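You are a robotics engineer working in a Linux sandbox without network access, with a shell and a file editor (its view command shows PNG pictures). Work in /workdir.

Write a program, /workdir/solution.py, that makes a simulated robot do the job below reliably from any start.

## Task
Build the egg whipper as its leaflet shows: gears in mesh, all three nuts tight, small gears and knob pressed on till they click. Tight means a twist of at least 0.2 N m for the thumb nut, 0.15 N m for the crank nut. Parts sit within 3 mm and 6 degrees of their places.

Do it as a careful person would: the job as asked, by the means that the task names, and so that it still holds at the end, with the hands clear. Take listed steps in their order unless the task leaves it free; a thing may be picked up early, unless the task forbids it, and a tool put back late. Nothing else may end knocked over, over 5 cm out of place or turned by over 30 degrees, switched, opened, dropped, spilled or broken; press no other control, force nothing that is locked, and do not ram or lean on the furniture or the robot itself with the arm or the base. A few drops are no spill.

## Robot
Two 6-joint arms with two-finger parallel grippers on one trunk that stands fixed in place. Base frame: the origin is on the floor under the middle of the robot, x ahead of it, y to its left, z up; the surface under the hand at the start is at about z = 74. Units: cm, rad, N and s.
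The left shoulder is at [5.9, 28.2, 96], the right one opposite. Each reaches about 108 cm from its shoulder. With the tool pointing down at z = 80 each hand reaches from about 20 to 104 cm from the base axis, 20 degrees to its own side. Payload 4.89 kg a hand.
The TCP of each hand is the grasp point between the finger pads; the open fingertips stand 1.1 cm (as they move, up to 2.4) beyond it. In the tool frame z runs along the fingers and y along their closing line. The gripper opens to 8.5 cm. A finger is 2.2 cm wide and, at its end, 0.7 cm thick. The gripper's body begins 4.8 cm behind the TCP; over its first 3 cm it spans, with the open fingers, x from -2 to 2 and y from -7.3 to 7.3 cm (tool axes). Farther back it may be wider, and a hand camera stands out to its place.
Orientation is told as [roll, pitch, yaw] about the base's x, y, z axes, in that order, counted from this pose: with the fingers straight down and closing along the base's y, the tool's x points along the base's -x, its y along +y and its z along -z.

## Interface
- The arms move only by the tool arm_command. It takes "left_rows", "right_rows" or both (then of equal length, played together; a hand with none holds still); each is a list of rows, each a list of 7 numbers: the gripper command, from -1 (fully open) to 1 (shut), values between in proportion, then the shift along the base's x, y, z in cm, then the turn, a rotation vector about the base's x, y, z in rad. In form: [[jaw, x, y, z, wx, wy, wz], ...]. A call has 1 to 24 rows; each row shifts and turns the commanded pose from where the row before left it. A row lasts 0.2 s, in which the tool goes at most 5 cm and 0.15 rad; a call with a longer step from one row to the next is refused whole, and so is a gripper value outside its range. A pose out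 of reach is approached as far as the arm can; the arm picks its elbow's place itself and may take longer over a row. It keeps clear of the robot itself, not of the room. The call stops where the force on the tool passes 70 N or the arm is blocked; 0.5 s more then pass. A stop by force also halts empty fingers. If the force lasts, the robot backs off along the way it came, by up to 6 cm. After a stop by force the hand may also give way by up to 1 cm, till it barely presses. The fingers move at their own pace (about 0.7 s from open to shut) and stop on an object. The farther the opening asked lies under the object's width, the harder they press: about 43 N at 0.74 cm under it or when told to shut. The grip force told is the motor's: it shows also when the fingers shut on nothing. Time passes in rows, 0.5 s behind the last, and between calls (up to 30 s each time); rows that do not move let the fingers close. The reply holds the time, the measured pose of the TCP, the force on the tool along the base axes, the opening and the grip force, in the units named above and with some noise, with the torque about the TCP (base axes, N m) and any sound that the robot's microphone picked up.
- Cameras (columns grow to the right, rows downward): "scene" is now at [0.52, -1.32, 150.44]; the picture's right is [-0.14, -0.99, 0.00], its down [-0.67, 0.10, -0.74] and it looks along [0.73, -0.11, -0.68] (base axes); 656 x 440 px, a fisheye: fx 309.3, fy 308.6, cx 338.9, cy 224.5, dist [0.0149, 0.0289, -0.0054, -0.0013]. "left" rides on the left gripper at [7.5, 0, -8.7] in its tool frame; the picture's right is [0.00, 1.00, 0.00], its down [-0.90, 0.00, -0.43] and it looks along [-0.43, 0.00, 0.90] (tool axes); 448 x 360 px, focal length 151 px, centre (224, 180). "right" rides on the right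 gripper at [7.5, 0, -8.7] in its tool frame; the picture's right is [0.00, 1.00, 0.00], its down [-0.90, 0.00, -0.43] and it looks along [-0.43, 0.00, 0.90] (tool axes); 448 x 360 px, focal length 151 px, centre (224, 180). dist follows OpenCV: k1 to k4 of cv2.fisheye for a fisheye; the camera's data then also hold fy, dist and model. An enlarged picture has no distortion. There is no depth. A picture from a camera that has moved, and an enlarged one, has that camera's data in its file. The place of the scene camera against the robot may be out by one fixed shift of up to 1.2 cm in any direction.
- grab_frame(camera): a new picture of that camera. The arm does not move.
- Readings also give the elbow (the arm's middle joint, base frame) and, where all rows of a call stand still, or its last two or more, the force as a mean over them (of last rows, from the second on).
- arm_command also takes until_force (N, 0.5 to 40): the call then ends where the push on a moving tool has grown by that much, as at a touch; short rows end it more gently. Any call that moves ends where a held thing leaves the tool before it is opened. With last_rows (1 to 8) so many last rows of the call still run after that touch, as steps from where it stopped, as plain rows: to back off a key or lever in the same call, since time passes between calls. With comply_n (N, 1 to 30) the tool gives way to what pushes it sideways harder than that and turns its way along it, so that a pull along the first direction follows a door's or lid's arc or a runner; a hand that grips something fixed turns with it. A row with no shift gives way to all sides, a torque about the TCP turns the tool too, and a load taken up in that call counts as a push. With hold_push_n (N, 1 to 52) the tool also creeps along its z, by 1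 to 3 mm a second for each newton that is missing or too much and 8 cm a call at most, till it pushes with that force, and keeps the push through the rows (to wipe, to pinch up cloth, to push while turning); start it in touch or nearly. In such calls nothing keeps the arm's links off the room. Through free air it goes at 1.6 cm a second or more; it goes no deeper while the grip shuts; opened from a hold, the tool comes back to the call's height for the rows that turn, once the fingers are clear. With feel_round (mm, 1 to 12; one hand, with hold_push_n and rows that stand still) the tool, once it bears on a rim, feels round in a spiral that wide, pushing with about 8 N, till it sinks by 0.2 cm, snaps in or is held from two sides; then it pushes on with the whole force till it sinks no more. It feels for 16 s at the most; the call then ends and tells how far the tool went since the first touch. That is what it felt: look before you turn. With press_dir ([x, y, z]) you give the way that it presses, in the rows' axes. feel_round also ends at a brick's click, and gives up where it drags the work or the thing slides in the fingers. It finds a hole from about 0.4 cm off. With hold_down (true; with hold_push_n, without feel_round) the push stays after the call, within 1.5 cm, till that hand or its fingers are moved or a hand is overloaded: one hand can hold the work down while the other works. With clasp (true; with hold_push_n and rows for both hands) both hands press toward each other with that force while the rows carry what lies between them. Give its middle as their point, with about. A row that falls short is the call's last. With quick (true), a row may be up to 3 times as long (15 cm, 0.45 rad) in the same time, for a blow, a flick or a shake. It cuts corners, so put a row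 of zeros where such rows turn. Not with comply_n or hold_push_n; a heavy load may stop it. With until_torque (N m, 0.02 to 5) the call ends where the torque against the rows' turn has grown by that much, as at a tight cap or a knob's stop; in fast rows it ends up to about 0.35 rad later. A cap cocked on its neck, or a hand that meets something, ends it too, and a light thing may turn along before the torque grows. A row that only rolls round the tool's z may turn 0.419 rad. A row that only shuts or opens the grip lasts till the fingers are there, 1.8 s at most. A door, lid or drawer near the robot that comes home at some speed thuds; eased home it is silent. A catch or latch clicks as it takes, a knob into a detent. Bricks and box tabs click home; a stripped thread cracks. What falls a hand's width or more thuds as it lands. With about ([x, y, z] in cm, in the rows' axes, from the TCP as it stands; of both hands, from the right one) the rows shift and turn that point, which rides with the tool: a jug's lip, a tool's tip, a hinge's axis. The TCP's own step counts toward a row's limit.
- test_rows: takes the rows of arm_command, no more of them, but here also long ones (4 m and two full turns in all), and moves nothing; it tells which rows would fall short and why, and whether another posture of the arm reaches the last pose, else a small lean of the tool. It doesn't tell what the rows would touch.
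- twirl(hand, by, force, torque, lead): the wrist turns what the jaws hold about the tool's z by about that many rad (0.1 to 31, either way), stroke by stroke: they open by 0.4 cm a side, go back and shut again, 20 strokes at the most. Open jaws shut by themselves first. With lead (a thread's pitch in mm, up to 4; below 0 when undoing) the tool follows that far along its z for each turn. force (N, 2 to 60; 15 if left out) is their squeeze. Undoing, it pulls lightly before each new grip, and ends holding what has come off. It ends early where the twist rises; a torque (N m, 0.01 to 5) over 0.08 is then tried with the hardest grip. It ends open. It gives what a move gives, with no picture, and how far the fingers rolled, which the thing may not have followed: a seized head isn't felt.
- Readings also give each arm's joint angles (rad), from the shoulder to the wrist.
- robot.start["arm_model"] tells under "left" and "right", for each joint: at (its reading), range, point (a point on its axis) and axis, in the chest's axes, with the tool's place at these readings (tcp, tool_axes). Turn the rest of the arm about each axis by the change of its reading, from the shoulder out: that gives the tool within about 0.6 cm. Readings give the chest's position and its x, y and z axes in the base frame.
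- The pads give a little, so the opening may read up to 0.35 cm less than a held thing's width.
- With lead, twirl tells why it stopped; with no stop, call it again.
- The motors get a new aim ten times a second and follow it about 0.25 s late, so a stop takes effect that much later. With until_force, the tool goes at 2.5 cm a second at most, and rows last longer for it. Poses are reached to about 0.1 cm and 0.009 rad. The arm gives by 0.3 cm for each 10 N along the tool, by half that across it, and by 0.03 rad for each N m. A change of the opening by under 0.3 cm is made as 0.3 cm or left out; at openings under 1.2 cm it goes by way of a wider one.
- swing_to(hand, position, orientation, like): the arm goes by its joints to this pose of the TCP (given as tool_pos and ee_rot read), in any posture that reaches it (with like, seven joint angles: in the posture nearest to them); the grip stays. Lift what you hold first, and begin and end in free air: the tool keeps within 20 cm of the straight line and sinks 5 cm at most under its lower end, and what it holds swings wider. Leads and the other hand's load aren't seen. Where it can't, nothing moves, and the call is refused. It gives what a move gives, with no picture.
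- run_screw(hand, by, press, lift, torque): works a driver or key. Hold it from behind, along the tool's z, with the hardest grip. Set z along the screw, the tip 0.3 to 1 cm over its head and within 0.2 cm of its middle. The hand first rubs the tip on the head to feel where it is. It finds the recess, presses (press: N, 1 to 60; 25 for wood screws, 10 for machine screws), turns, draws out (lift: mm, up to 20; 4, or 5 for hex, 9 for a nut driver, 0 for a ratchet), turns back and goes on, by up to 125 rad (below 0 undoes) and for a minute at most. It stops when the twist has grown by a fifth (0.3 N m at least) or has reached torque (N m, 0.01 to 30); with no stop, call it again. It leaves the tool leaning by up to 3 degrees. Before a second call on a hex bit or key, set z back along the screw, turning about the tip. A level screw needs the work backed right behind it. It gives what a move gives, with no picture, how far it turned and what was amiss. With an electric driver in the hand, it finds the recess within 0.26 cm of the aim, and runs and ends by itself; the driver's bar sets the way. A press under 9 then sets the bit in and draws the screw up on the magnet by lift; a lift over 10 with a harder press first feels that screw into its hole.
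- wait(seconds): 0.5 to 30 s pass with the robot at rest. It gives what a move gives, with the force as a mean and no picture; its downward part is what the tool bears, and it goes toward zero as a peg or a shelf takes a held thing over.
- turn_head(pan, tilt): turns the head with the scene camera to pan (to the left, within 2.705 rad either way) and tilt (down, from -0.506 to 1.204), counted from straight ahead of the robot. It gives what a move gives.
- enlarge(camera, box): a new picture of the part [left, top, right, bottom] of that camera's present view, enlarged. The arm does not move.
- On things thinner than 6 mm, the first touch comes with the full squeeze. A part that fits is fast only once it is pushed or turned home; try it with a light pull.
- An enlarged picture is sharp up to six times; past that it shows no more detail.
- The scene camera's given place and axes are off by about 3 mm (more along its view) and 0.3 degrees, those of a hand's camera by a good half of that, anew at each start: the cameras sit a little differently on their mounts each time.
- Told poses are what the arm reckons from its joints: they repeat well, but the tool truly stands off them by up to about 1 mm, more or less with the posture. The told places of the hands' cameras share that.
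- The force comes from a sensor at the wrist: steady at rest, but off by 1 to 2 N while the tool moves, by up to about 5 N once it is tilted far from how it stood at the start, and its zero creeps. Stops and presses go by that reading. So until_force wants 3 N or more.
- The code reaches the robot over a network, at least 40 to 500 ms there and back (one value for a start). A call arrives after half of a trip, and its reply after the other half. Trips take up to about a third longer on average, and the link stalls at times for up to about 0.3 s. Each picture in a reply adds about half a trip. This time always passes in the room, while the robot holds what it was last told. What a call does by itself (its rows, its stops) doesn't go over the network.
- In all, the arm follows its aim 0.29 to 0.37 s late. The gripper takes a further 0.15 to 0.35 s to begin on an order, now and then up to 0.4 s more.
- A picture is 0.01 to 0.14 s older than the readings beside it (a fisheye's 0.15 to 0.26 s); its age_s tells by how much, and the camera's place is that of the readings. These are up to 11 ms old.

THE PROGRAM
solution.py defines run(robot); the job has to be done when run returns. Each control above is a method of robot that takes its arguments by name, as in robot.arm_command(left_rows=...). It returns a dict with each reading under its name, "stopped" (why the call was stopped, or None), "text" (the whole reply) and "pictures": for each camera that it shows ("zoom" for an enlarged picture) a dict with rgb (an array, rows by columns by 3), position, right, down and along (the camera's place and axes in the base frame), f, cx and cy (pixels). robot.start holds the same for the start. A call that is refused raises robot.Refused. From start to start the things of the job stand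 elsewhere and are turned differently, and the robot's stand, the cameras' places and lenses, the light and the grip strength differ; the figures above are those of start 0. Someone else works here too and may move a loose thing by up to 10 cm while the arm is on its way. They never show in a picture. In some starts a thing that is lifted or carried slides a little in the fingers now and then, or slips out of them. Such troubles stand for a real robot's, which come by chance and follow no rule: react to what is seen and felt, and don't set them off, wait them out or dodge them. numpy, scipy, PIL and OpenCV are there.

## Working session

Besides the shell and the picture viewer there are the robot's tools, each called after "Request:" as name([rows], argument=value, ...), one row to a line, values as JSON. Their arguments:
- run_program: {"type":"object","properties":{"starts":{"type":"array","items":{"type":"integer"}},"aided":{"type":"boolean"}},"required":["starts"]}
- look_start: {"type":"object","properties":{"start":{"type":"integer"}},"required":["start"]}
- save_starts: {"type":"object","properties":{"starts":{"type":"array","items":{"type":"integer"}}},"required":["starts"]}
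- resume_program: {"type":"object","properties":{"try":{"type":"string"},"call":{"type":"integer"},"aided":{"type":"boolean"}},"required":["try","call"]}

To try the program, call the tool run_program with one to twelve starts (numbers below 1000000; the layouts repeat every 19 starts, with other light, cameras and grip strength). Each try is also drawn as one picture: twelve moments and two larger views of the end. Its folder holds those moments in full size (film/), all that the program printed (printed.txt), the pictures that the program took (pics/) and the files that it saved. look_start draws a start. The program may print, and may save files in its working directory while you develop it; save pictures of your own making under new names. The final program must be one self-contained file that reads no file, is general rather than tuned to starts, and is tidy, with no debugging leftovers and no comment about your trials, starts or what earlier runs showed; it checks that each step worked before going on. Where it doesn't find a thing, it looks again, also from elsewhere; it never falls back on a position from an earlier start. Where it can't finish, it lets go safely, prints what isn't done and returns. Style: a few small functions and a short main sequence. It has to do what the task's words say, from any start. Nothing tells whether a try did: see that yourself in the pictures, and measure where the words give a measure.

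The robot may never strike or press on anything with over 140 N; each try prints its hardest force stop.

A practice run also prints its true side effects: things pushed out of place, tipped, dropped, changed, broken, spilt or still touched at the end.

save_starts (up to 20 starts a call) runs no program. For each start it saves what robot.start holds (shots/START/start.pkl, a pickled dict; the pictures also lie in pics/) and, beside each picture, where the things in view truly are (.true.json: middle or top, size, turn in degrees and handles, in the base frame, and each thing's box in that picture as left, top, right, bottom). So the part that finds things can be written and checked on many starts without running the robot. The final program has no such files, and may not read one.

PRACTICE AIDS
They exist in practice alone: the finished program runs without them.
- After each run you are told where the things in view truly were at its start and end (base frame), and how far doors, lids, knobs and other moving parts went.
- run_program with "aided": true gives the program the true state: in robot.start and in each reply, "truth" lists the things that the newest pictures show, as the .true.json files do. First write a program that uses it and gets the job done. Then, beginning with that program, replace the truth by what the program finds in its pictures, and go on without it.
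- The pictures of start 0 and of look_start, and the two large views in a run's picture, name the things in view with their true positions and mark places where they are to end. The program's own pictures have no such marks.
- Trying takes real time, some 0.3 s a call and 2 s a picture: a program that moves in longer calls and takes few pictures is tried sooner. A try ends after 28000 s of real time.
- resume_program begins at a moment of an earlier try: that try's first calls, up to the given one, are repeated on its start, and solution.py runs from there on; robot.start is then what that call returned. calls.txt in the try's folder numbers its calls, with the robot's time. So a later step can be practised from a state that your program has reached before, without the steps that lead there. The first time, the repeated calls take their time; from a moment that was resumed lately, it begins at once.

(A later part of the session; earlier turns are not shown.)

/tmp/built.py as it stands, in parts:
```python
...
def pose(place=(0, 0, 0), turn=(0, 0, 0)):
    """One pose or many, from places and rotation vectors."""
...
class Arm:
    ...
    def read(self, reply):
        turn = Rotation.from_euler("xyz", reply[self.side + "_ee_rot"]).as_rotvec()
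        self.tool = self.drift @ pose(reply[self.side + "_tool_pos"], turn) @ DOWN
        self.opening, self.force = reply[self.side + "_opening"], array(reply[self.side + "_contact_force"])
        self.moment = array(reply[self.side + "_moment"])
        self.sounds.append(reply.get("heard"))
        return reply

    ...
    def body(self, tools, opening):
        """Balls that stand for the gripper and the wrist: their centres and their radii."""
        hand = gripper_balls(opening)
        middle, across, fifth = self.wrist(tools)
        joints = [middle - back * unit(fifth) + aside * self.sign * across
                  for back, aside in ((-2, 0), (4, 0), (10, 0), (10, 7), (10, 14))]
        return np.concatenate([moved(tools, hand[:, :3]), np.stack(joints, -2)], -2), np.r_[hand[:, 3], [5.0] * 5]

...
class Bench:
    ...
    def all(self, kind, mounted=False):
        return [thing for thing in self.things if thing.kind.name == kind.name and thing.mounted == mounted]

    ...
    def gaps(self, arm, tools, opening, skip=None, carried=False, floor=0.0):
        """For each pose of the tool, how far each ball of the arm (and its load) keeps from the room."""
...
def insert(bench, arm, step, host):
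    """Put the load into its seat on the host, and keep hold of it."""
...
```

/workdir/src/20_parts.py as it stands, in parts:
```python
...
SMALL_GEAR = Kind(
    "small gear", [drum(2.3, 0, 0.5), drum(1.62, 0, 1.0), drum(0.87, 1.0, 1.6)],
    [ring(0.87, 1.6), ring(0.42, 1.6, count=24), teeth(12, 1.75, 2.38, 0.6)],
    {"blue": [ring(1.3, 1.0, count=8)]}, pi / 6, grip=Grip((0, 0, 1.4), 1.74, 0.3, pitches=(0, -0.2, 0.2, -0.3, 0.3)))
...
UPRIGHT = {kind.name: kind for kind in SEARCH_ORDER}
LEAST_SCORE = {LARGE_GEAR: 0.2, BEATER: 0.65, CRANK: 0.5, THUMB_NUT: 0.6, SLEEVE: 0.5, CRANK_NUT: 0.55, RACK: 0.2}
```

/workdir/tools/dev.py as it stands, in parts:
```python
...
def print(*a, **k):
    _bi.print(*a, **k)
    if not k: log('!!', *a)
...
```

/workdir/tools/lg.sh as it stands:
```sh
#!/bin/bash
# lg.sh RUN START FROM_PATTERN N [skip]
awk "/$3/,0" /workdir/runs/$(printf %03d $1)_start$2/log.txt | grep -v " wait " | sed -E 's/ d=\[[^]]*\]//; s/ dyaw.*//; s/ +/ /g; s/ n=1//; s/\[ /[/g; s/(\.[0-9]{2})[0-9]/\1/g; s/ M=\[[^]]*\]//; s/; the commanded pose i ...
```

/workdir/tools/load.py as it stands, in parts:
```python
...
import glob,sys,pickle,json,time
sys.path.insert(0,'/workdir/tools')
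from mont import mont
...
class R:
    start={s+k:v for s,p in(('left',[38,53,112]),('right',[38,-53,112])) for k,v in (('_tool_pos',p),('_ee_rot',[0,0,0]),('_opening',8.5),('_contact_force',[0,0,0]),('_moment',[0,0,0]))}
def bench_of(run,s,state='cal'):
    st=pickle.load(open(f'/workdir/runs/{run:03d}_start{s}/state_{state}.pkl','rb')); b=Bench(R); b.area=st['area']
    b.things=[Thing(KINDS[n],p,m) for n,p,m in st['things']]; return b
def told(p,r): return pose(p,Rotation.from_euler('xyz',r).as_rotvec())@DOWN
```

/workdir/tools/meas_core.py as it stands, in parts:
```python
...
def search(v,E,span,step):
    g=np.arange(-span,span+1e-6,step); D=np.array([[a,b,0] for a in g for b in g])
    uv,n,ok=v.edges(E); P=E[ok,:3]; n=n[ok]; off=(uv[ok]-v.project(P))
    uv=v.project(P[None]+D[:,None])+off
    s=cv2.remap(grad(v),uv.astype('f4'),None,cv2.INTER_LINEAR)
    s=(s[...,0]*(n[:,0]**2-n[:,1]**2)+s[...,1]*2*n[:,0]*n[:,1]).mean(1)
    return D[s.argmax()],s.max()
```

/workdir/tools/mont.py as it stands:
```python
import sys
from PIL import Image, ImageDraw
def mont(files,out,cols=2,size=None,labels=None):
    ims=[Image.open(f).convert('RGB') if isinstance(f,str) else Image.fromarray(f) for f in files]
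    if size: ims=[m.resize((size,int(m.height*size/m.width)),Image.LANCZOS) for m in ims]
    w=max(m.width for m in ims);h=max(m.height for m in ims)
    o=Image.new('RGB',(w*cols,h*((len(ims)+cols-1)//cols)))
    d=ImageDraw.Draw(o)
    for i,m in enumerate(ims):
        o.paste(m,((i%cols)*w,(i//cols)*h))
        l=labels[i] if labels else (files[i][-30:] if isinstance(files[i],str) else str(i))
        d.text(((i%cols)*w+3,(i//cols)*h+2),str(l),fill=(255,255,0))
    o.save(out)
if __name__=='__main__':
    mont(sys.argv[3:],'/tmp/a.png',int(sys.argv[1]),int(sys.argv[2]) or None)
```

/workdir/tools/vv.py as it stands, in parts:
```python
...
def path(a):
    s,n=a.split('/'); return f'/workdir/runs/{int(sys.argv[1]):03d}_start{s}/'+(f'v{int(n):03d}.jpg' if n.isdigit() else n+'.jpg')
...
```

```bash
cd /workdir; sed -i 's/, RACK: 0.2}/}/' src/20_parts.py; tools/lg.sh 34 95 "step 4" 400 75 150 | grep -v "^ v[0-9]* \(deck\|beater\|small gear.* 0\.[0-9]* at\)" | head -60
```

```text
 v131 overview
 pick right small gear [36.92 -17.14 75.65] tilt 49
 #206 r356 arm_c {'until_force': 5.0} z=81.07 F=[-9. 0. 0.8] open=6.09 stopped in row 3 (right hand): FORCE 
 #207 r358 arm_c {'until_force': 5.0} z=81.08 F=[-7.5 2.2 -1.4] open=6.09 stopped in row 3 (right hand): FORCE 
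!! Trouble: the fingers met something beside the small gear.
-- step 4 small gear call 210
 v154 overview
 pick right small gear [36.95 -17.13 75.65] tilt 49
 #230 r395 arm_c {} z=81.66 F=[-3.8 -4.4 7.2] open=6.09 stopped in row 1 (right hand): the force on the tool passed its limit at 73 N (the readings ar
!! Trouble: the right arm stopped: stopped in row 1 (right hand): the force on the tool passed its limit at 73 N (the readings are from after the stop
-- step 4 small gear call 232
 #233 r401 arm_c {} z=90.21 F=[-0.5 -0.3 -0.2] open=6.12 [('stops so far', '1, the hardest at 73 N')]
 #238 r405 arm_c {} z=86.77 F=[-0.7 -0.1 -0.5] open=6.12 [('stops so far', '1, the hardest at 73 N')]
 #242 r410 arm_c {} z=112.00 F=[-0.8 -0.2 -0.3] open=6.12 [('stops so far', '1, the hardest at 73 N')]
 v178 overview
 pick right small gear [36.93 -17.14 75.62] tilt 49
 #250 r422 arm_c {} z=81.58 F=[-6.6 -1.7 3.7] open=6.09 [('stops so far', '1, the hardest at 73 N')]
 #252 r425 arm_c {} z=80.77 F=[-14.4 -2.4 13.1] open=6.09 [('stops so far', '1, the hardest at 73 N')]
 #253 r426 arm_c {'until_force': 5.0} z=80.28 F=[-6.7 -0.4 -0.5] open=6.09 stopped in row 3 (right hand): FORCE [('stops so far', '1, the hardest at 7
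 #254 r427 arm_c {'until_force': 5.0} z=80.20 F=[-4.1 0.8 -1.6] open=6.12 stopped in row 3 (right hand): FORCE [('stops so far', '1, the hardest at 73
 #255 r429 arm_c {} z=84.32 F=[-2.4 1.2 -1.6] open=6.12 [('stops so far', '1, the hardest at 73 N')]
!! Trouble: the fingers met something beside the small gear.
-- step 4 small gear call 257
 #258 r432 arm_c {} z=86.88 F=[-1. -0.2 0.6] open=6.12 [('stops so far', '1, the hardest at 73 N')]
 #263 r436 arm_c {} z=86.87 F=[-0.5 0. 0.4] open=6.12 [('stops so far', '1, the hardest at 73 N')]
 #267 r440 arm_c {} z=112.03 F=[-0.4 0.1 0.3] open=6.12 [('stops so far', '1, the hardest at 73 N')]
 v202 overview
 pick right small gear [36.92 -17.13 75.59 ] tilt 49
 #275 r452 arm_c {} z=81.55 F=[-3.4 1.6 -2.4] open=6.12 [('stops so far', '1, the hardest at 73 N')]
 #277 r454 arm_c {} z=80.53 F=[-3.7 1.7 -1.7] open=6.12 [('stops so far', '1, the hardest at 73 N')]
 #278 r455 arm_c {'until_force': 5.0} z=76.45 F=[-3.6 1.2 -1.2] open=6.12 [('stops so far', '1, the hardest at 73 N')]
 #279 r457 arm_c {} z=76.45 F=[-3.7 1.3 -1. ] open=4.71 [('stops so far', '1, the hardest at 73 N')]
 #281 r459 arm_c {} z=79.38 F=[-3.6 1.8 -2.5] open=4.77 [('stops so far', '1, the hardest at 73 N')]
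 held open=4.77
 #283 r464 arm_c {} z=90.08 F=[-0.2 -2. 1.9] open=4.71 [('stops so far', '1, the hardest at 73 N')]
 #284 r465 arm_c {} z=78.44 F=[1.9 -3.6 1.7] open=4.71 [('stops so far', '1, the hardest at 73 N')]
 #286 r467 arm_c {} z=77.93 F=[1.3 -2.9 2.7] open=4.71 [('stops so far', '1, the hardest at 73 N')]
 #287 r469 arm_c {'until_force': 5.0} z=76.35 F=[1.2 -2.7 4. ] open=4.71 stopped in row 11 (right hand): FORCE [('stops so far', '1, the hardest at 73
 #288 r470 arm_c {} z=76.35 F=[1.4 -2.3 2.4] open=5.73 [('stops so far', '1, the hardest at 73 N')]
 #289 r470 arm_c {} z=79.36 F=[0.7 -2.9 1.7] open=5.73 [('stops so far', '1, the hardest at 73 N')]
 set down at [44.24 -26.17 76.18 ] axis [-0.82 0.47 0.31]
 #290 r472 arm_c {} z=87.77 F=[-1.5 0.2 0. ] open=6.12 [('stops so far', '1, the hardest at 73 N')]
 #295 r476 arm_c {} z=87.59 F=[-0.9 -0.4 0.5] open=6.12 [('stops so far', '1, the hardest at 73 N')]
 pick right small gear [44.50 -26.23 74.06] tilt 0
 #299 r479 arm_c {} z=79.92 F=[-0.9 -0.3 0.4] open=3.12 [('stops so far', '1, the hardest at 73 N')]
 #301 r480 arm_c {} z=78.89 F=[-0.2 0.4 0.8] open=3.12 [('stops so far', '1, the hardest at 73 N')]
 #302 r480 arm_c {'until_force': 5.0} z=77.62 F=[-0.6 0. 1. ] open=3.12 [('stops so far', '1, the hardest at 73 N')]
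 #303 r481 arm_c {} z=77.64 F=[-0.4 0.1 1.3] open=1.80 [('stops so far', '1, the hardest at 73 N')]
 #305 r483 arm_c {} z=80.58 F=[-1.3 -0.1 -1. ] open=1.80 [('stops so far', '1, the hardest at 73 N')]
 held open=1.80
 #306 r486 arm_c {} z=92.29 F=[-1.4 -0.5 0.4] open=1.80 [('stops so far', '1, the hardest at 73 N')]
 #309 r489 arm_c {} z=92.41 F=[-0.6 0.8 0.1] open=1.80 [('stops so far', '1, the hardest at 73 N')]
 #313 r492 arm_c {} z=90.33 F=[-1.1 -0.1 -0.6] open=1.80 [('stops so far', '1, the hardest at 73 N')]
 #315 r493 arm_c {} z=90.31 F=[-1.1 -0.1 -0.3] open=1.80 [('stops so far', '1, the hardest at 73 N')]
 lined [0.04 -0.02] [-2.65 -1.25 3.57 ]
 #317 r496 arm_c {'until_force': 6.0} z=88.27 F=[-1.1 0.7 1.2] open=1.80 stopped in row 9 (right hand): FORCE [('stops so far', '1, the hardest at 73 
 left [0.07 -0.03 0.13] True
 #318 r500 arm_c {'until_force': 30} z=87.99 F=[-1.3 0.6 1.4] open=1.80 stopped in row 13 (right hand): FORCE [('heard', 'snap'), ('stops so far', '1,
 #319 r501 arm_c {} z=87.99 F=[-0.7 0.9 -0.1] open=2.76 [('stops so far', '1, the hardest at 73 N')]
 #320 r502 arm_c {} z=90.90 F=[-0.9 0.2 -0.4] open=2.76 [('stops so far', '1, the hardest at 73 N')]
```

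```bash
cd /workdir; grep -B4 "FORCE\|73 N (the" runs/034_start95/log.txt | grep -A4 "pick right small gear \[36" | grep " v" | cut -c1-60;  for n in 181 206 230 252 278; do grep -A22 "^#$n " runs/034_start95/full.txt | grep "right_tool_pos\|right_ee_rot\|right_joint\|right_elbow\|right_moment\|right_contact" | tr '\n' ' ' | sed 's/right_//g'; echo; done; cat > /tmp/r1.py <<'E'
import sys; sys.path.insert(0,'/workdir/tools')
from load import *
import re
b=bench_of(34,95,'s03'); arm=b.arms[1]; L=open('runs/034_start95/full.txt').read()
for n in (181,206,230,252,278):
    t=L[L.index('#%d '%n):]; g=lambda k:eval(re.search('right_'+k+r': (\[.*?\])',t).group(1))
    T=told(g('tool_pos'),g('ee_rot')); G=b.gaps(arm,T[None],6.1,b.all(SMALL_GEAR)[0])[0]; c,r=arm.body(T[None],6.1)
    print(n,'z',T[:3,2],'x',T[:3,0],'gap',G.min(),'ball',G.argmin(),len(G),c[0,G.argmin()],'wrist',c[0,-5:].round(0).tolist(),G[-5:])
print([(t.kind.name,t.pose[:3,3].round(1).tolist()) for t in b.things if t.mounted])
E
OMP_NUM_THREADS=1 python3 /tmp/r1.py; ls runs/034_start95/film
```

```text
tool_pos: [37.74, -18.57, 77.68] ee_rot: [0.002, -0.848, 2.057] contact_force: [0.6, -2.7, 3.5] moment: [0.0, -0.08, -0.01] joint angles: [-0.152, 0.375, 0.0, 2.377, 2.155, 0.925, -2.416] elbow: [21.51, -43.69, 135.5] 
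tool_pos: [35.55, -15.06, 81.07] ee_rot: [0.126, -0.838, -1.145] contact_force: [-9.0, 0.0, 0.8] moment: [-0.13, -0.63, 0.44] joint angles: [0.843, 0.415, 0.0, 2.264, 2.409, 2.382, 2.049] elbow: [16.89, -28.7, 134.91] 
tool_pos: [38.22, -18.07, 81.66] ee_rot: [-0.124, -0.808, 2.689] contact_force: [-3.8, -4.4, 7.2] moment: [0.26, -0.44, -0.09] joint angles: [0.005, 0.361, 0.0, 2.122, 1.773, 1.129, -2.798] elbow: [21.01, -41.19, 135.79] 
tool_pos: [36.71, -15.26, 80.77] ee_rot: [0.046, -0.833, -1.632] contact_force: [-14.4, -2.4, 13.1] moment: [0.56, -1.38, 0.6] joint angles: [0.717, 0.489, 0.0, 1.979, 1.843, 2.162, 2.525] elbow: [20.61, -28.3, 133.49] 
tool_pos: [36.47, -16.88, 76.45] ee_rot: [0.005, -0.848, -0.557] contact_force: [-3.6, 1.2, -1.2] moment: [-0.2, -0.39, 0.15] joint angles: [0.799, 0.674, 0.0, 2.492, 3.409, 2.393, 1.248] elbow: [24.0, -22.49, 129.2] 
181 z [-0.352  0.662 -0.661] x [ 0.309 -0.585 -0.75 ] gap 1.8061312750308378 ball 18 78 [ 40.515 -16.401  76.226] wrist [[48.0, -35.0, 93.0], [43.0, -34.0, 96.0], [38.0, -33.0, 99.0], [37.0, -40.0, 99.0], [36.0, -47.0, 99.0]] [12.457 15.343 19.105 19.707 20.323]
206 z [ 0.419 -0.62  -0.664] x [-0.276  0.609 -0.743] gap 4.465387153625488 ball 49 78 [38.31  -8.604 84.259] wrist [[27.0, 1.0, 97.0], [23.0, -3.0, 98.0], [19.0, -7.0, 100.0], [24.0, -12.0, 100.0], [29.0, -17.0, 100.0]] [14.949 19.181 20.758 20.758 17.796]
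230 z [-0.591  0.425 -0.686] x [ 0.621 -0.302 -0.723] gap 0.9145598888397213 ball 25 78 [ 44.658 -15.427  84.982] wrist [[54.0, -28.0, 97.0], [49.0, -28.0, 101.0], [45.0, -28.0, 105.0], [45.0, -35.0, 105.0], [45.0, -42.0, 105.0]] [12.509 14.751 18.338 23.392 24.923]
252 z [ 0.001 -0.741 -0.672] x [ 0.041  0.671 -0.74 ] gap 0.8937371253967281 ball 49 78 [ 42.585 -11.208  83.692] wrist [[38.0, 4.0, 96.0], [34.0, 1.0, 99.0], [31.0, -3.0, 103.0], [35.0, -8.0, 103.0], [40.0, -13.0, 103.0]] [ 7.282 12.433 17.488 15.981 13.648]
278 z [ 0.639 -0.392 -0.661] x [-0.561  0.35  -0.75 ] gap 0.5692551300430484 ball 18 78 [ 35.173 -20.151  74.989] wrist [[22.0, -6.0, 93.0], [18.0, -10.0, 91.0], [14.0, -14.0, 90.0], [19.0, -19.0, 90.0], [24.0, -24.0, 90.0]] [13.953 12.467 10.981 10.981 10.981]
[('beater', [52.4, -6.4, 77.3]), ('beater', [51.5, -2.3, 77.3]), ('base', [50.0, -4.8, 74.0]), ('deck', [50.0, -4.8, 83.2]), ('bowl', [50.1, -4.8, 75.6])]
00_0s.png
01_59s.png
02_104s.png
03_131s.png
04_190s.png
05_285s.png
06_404s.png
07_562s.png
08_838s.png
09_1052s.png
10_1310s.png
11_1455s.png
```

```bash
cd /workdir; grep -n -A4 "pick right small gear \[ *36" runs/034_start95/log.txt | cut -c1-150 | head -24; sed -n 176,184p runs/034_start95/calls.txt | cut -c1-100; grep -A24 "^#182 " runs/034_start95/full.txt | cut -c1-250 | grep -v left_; grep -A24 "^#206 " runs/034_start95/full.txt | cut -c1-250 | grep "stopped\|right_"; for n in 178 180 183 203 205 208; do grep -A22 "^#$n " runs/034_start95/full.txt | grep "^#$n\|right_tool_pos\|right_ee_rot\|right_moment\|right_contact" | tr '\n' ' ' | sed 's/right_//g'; echo; done
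```

```text
152:  pick right small gear [ 36.931 -17.132  75.64 ] tilt 49
153-  v108 fit small gear n=2 sup=0.73 at [ 36.927 -17.135  75.589] d=[-0.005 -0.003 -0.051] tilt=[-0. -0.] dyaw=-0.001
154-  v109 fit small gear n=1 sup=0.77 at [ 36.926 -17.182  75.572] d=[-0.005 -0.049 -0.068] tilt=[ 0.    -0.001] dyaw=0.000
155-  #181 r322 arm_c {'until_force': 5.0} z=77.68 F=[ 0.6 -2.7  3.5] M=[ 0.   -0.08 -0.01] open=6.12 stopped in row 10 (right hand): FORCE 
156-  #182 r323 arm_c {'until_force': 5.0} z=77.68 F=[ 0.9 -2.3  2.9] M=[-0.01 -0.1  -0.05] open=6.12 stopped in row 3 (right hand): FORCE 
--
183:  pick right small gear [ 36.925 -17.14   75.658] tilt 49
184-  v132 fit small gear n=2 sup=0.77 at [ 36.928 -17.125  75.605] d=[ 0.003  0.015 -0.053] tilt=[-0. -0.] dyaw=-0.007
185-  #206 r356 arm_c {'until_force': 5.0} z=81.07 F=[-9.   0.   0.8] M=[-0.13 -0.63  0.44] open=6.09 stopped in row 3 (right hand): FORCE 
186-  #207 r358 arm_c {'until_force': 5.0} z=81.08 F=[-7.5  2.2 -1.4] M=[-0.26 -0.48  0.44] open=6.09 stopped in row 3 (right hand): FORCE 
187-!! Trouble: the fingers met something beside the small gear.
--
213:  pick right small gear [ 36.953 -17.135  75.656] tilt 49
214-  v155 fit small gear n=2 sup=0.70 at [ 36.953 -17.14   75.592] d=[ 0.    -0.005 -0.064] tilt=[-0.001 -0.001] dyaw=-0.000
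215-  v156 fit small gear n=1 sup=0.71 at [ 37.058 -17.201  75.603] d=[ 0.105 -0.066 -0.053] tilt=[-0.    -0.001] dyaw=0.000
216-  #230 r395 arm_c {} z=81.66 F=[-3.8 -4.4  7.2] M=[ 0.26 -0.44 -0.09] open=6.09 stopped in row 1 (right hand): the force on the tool passed its li
217-!! Trouble: the right arm stopped: stopped in row 1 (right hand): the force on the tool passed its limit at 73 N (the readings are from after the 
--
246:  pick right small gear [ 36.936 -17.14   75.626] tilt 49
247-  #250 r422 arm_c {} z=81.58 F=[-6.6 -1.7  3.7] M=[ 0.05 -0.47  0.22] open=6.09  [('stops so far', '1, the hardest at 73 N')]
248-  v179 fit small gear n=2 sup=0.73 at [ 36.926 -17.139  75.561] d=[-0.01   0.001 -0.065] tilt=[-0.001 -0.   ] dyaw=0.001
249-  v180 fit small gear n=1 sup=0.75 at [ 36.937 -17.066  75.557] d=[ 0.001  0.074 -0.07 ] tilt=[-0.001  0.   ] dyaw=-0.000
250-  #252 r425 arm_c {} z=80.77 F=[-14.4  -2.4  13.1] M=[ 0.56 -1.38  0.6 ] open=6.09  [('stops so far', '1, the hardest at 73 N')]
--
176 292.0 s enlarge
177 292.2 s enlarge
178 299.9 s arm_command
179 300.1 s enlarge
180 301.3 s arm_command
181 303.9 s arm_command
182 305.0 s arm_command
183 306.4 s arm_command
184 307.5 s wait
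#182 arm_command time: 305.0
right_tool_pos: [37.74, -18.58, 77.68]
right_ee_rot: [0.002, -0.848, 2.057]
right_contact_force: [0.9, -2.3, 2.9]
right_moment: [-0.01, -0.1, -0.05]
right_opening: 6.12
right_gripper_force: 0.0
right_joint angles: [-0.152, 0.375, 0.0, 2.377, 2.155, 0.925, -2.416]
right_elbow: [21.48, -43.7, 135.6]
right joints allow a turn about the tool's z of: [5.411, -0.524]
chest position: [0.02, -0.01, 96.01]
chest axes: [[1.0, 0.0, 0.0], [0.0, 1.0, 0.0], [0.0, 0.0, 1.0]]
head pan, tilt: [0.0, 0.798]
stopped in row 3 (right hand): the force on the tool changed by as much as was asked; the commanded pose now lies on the row's line, as far along as the tool got
#183 arm_command time: 306.4
right_tool_pos: [35.55, -15.06, 81.07]
right_ee_rot: [0.126, -0.838, -1.145]
right_contact_force: [-9.0, 0.0, 0.8]
right_moment: [-0.13, -0.63, 0.44]
right_opening: 6.09
right_gripper_force: 0.1
right_joint angles: [0.843, 0.415, 0.0, 2.264, 2.409, 2.382, 2.049]
right_elbow: [16.89, -28.7, 134.91]
stopped in row 3 (right hand): the force on the tool changed by as much as was asked; the commanded pose now lies on the row's line, as far along as the tool got
#178 arm_command time: 299.9 tool_pos: [37.74, -18.72, 81.5] ee_rot: [0.007, -0.852, 2.066] contact_force: [1.2, -2.7, 2.1] moment: [0.0, -0.06, -0.03] 
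#180 arm_command time: 301.3 tool_pos: [37.76, -18.6, 80.5] ee_rot: [0.005, -0.848, 2.056] contact_force: [1.0, -1.9, 2.3] moment: [-0.06, -0.08, 0.0] 
#183 arm_command time: 306.4 tool_pos: [37.74, -18.59, 81.7] ee_rot: [0.005, -0.849, 2.054] contact_force: [1.5, -2.5, 1.7] moment: [0.04, 0.01, -0.01] 
#203 arm_command time: 329.4 tool_pos: [35.65, -15.38, 81.78] ee_rot: [0.054, -0.844, -1.108] contact_force: [-18.3, -6.5, 13.3] moment: [0.61, -1.2, 0.7] 
#205 arm_command time: 330.8 tool_pos: [35.64, -15.21, 81.3] ee_rot: [0.077, -0.841, -1.121] contact_force: [-30.8, -3.9, 37.0] moment: [1.72, -2.36, 1.31] 
#208 arm_command time: 334.5 tool_pos: [35.68, -15.12, 85.1] ee_rot: [0.082, -0.838, -1.122] contact_force: [-5.4, 2.0, -4.1] moment: [-0.34, -0.26, 0.29] 
```

```bash
cd /workdir && ls && wc -l src/*.py
```

```text
cache
pics
runs
shots
solution.py
src
start0
tools
   29 src/00_head.py
  124 src/10_geometry.py
  212 src/20_parts.py
  320 src/30_vision.py
  174 src/40_arm.py
  123 src/50_bench.py
  219 src/55_finding.py
  222 src/60_hands.py
  299 src/70_steps.py
 1722 total
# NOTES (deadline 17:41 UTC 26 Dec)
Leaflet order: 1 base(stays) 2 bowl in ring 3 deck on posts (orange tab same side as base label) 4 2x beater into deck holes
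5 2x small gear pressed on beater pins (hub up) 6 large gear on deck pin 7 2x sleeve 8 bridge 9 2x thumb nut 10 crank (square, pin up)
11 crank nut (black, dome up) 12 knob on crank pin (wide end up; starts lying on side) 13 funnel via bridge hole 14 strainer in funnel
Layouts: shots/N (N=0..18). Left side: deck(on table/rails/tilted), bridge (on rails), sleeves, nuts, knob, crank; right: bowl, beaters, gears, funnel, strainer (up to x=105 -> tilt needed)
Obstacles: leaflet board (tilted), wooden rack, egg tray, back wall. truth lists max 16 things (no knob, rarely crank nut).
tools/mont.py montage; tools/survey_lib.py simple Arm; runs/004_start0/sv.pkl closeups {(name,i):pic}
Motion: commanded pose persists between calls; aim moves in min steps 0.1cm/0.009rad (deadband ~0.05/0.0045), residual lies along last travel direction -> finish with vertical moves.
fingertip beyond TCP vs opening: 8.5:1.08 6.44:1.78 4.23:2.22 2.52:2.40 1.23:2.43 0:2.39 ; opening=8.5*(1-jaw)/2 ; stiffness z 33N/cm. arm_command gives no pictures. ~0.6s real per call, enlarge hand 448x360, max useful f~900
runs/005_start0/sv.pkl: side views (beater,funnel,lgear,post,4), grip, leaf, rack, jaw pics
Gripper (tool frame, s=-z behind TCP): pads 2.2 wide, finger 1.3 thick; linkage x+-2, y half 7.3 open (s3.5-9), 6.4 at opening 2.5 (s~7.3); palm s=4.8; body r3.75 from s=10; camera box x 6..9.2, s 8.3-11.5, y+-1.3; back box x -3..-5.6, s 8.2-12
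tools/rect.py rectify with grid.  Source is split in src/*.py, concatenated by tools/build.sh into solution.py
## measured geometry (cm). W frame: x along posts, label/tab at -y
base: slab 10.5x7.2 (half) r3 top z1.2; ring ro6.02 ri~5.55 z~1.85; posts x=+-8.2 shoulder r.8 z9.2, post r.4 top z14.4 r.3 (thread from 13.2); label half 3x.6 y-7.8 z.66
deck: half 9.7x6.6 r3, thick~.5; post holes r.455; beater holes (+-2.1,-2) r1.54; funnel hole (3.5,3) r.85; pin (-3.55,3.41) h1.6 r.5 top r.32; tab half 3x.27 y-6.13 h2.0
bridge: half 9.7x2.87 r1.2 centre y1.865 thick .8 (on rails z1.4); post holes r.5; shaft hole r.925; funnel hole r.85
sleeve r.9 (top .85) hole .455 h2.7; nut r1.4(top1.35) hole .42 h1.5; cnut 12-gon r1.25 h1.6 top r.8 (cyl to 1.1)
sgear body r1.62 z1.0, hub r.87 z1.6, hole .42, 12 teeth tip 2.38; lgear body r3.03 z1.6, hub r1.1 z2.2, 20 teeth tip 3.78 (teeth at 0 deg = square face normal), shaft r.8 to z7 (top r.68), square half .45 to 7.9, thread r.3 to 9.07 (top r.22)
crank: square hole half .49 at origin, bar x -1..6.45 half w .98 thick 1, pin x5.55 r.4 top z2.45 r.27. leaflet crank direction ~195deg in W
knob: r1.15 z0..1.6, r1.3 at 2.4, 1.15 at 3.1, top 3.35; hole at z=0 end. beater: collar r1.78 z6.5-7.3, boss r1.48, pin r.39 top 8.5, whisk r1.25 (in rack +0.8)
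funnel rim r2.71/2.45 z5.5-6.6, stem r.7 to z4.2 (in rack +2.8); strainer rim r2.71/2.45 h1.8; bowl rim r6.25-6.32 z7.55
leaflet 42x30 board, top edge z~100.5, 14.5 behind foot; wall ~20 behind leaflet foot; rack top 20.3x5 z81.3 holes -5.85(r1.68),0(r1.68),+6.3(r1.02), feet 8.2x1.6 at +-9.15; eggs r2.2 top~81
```

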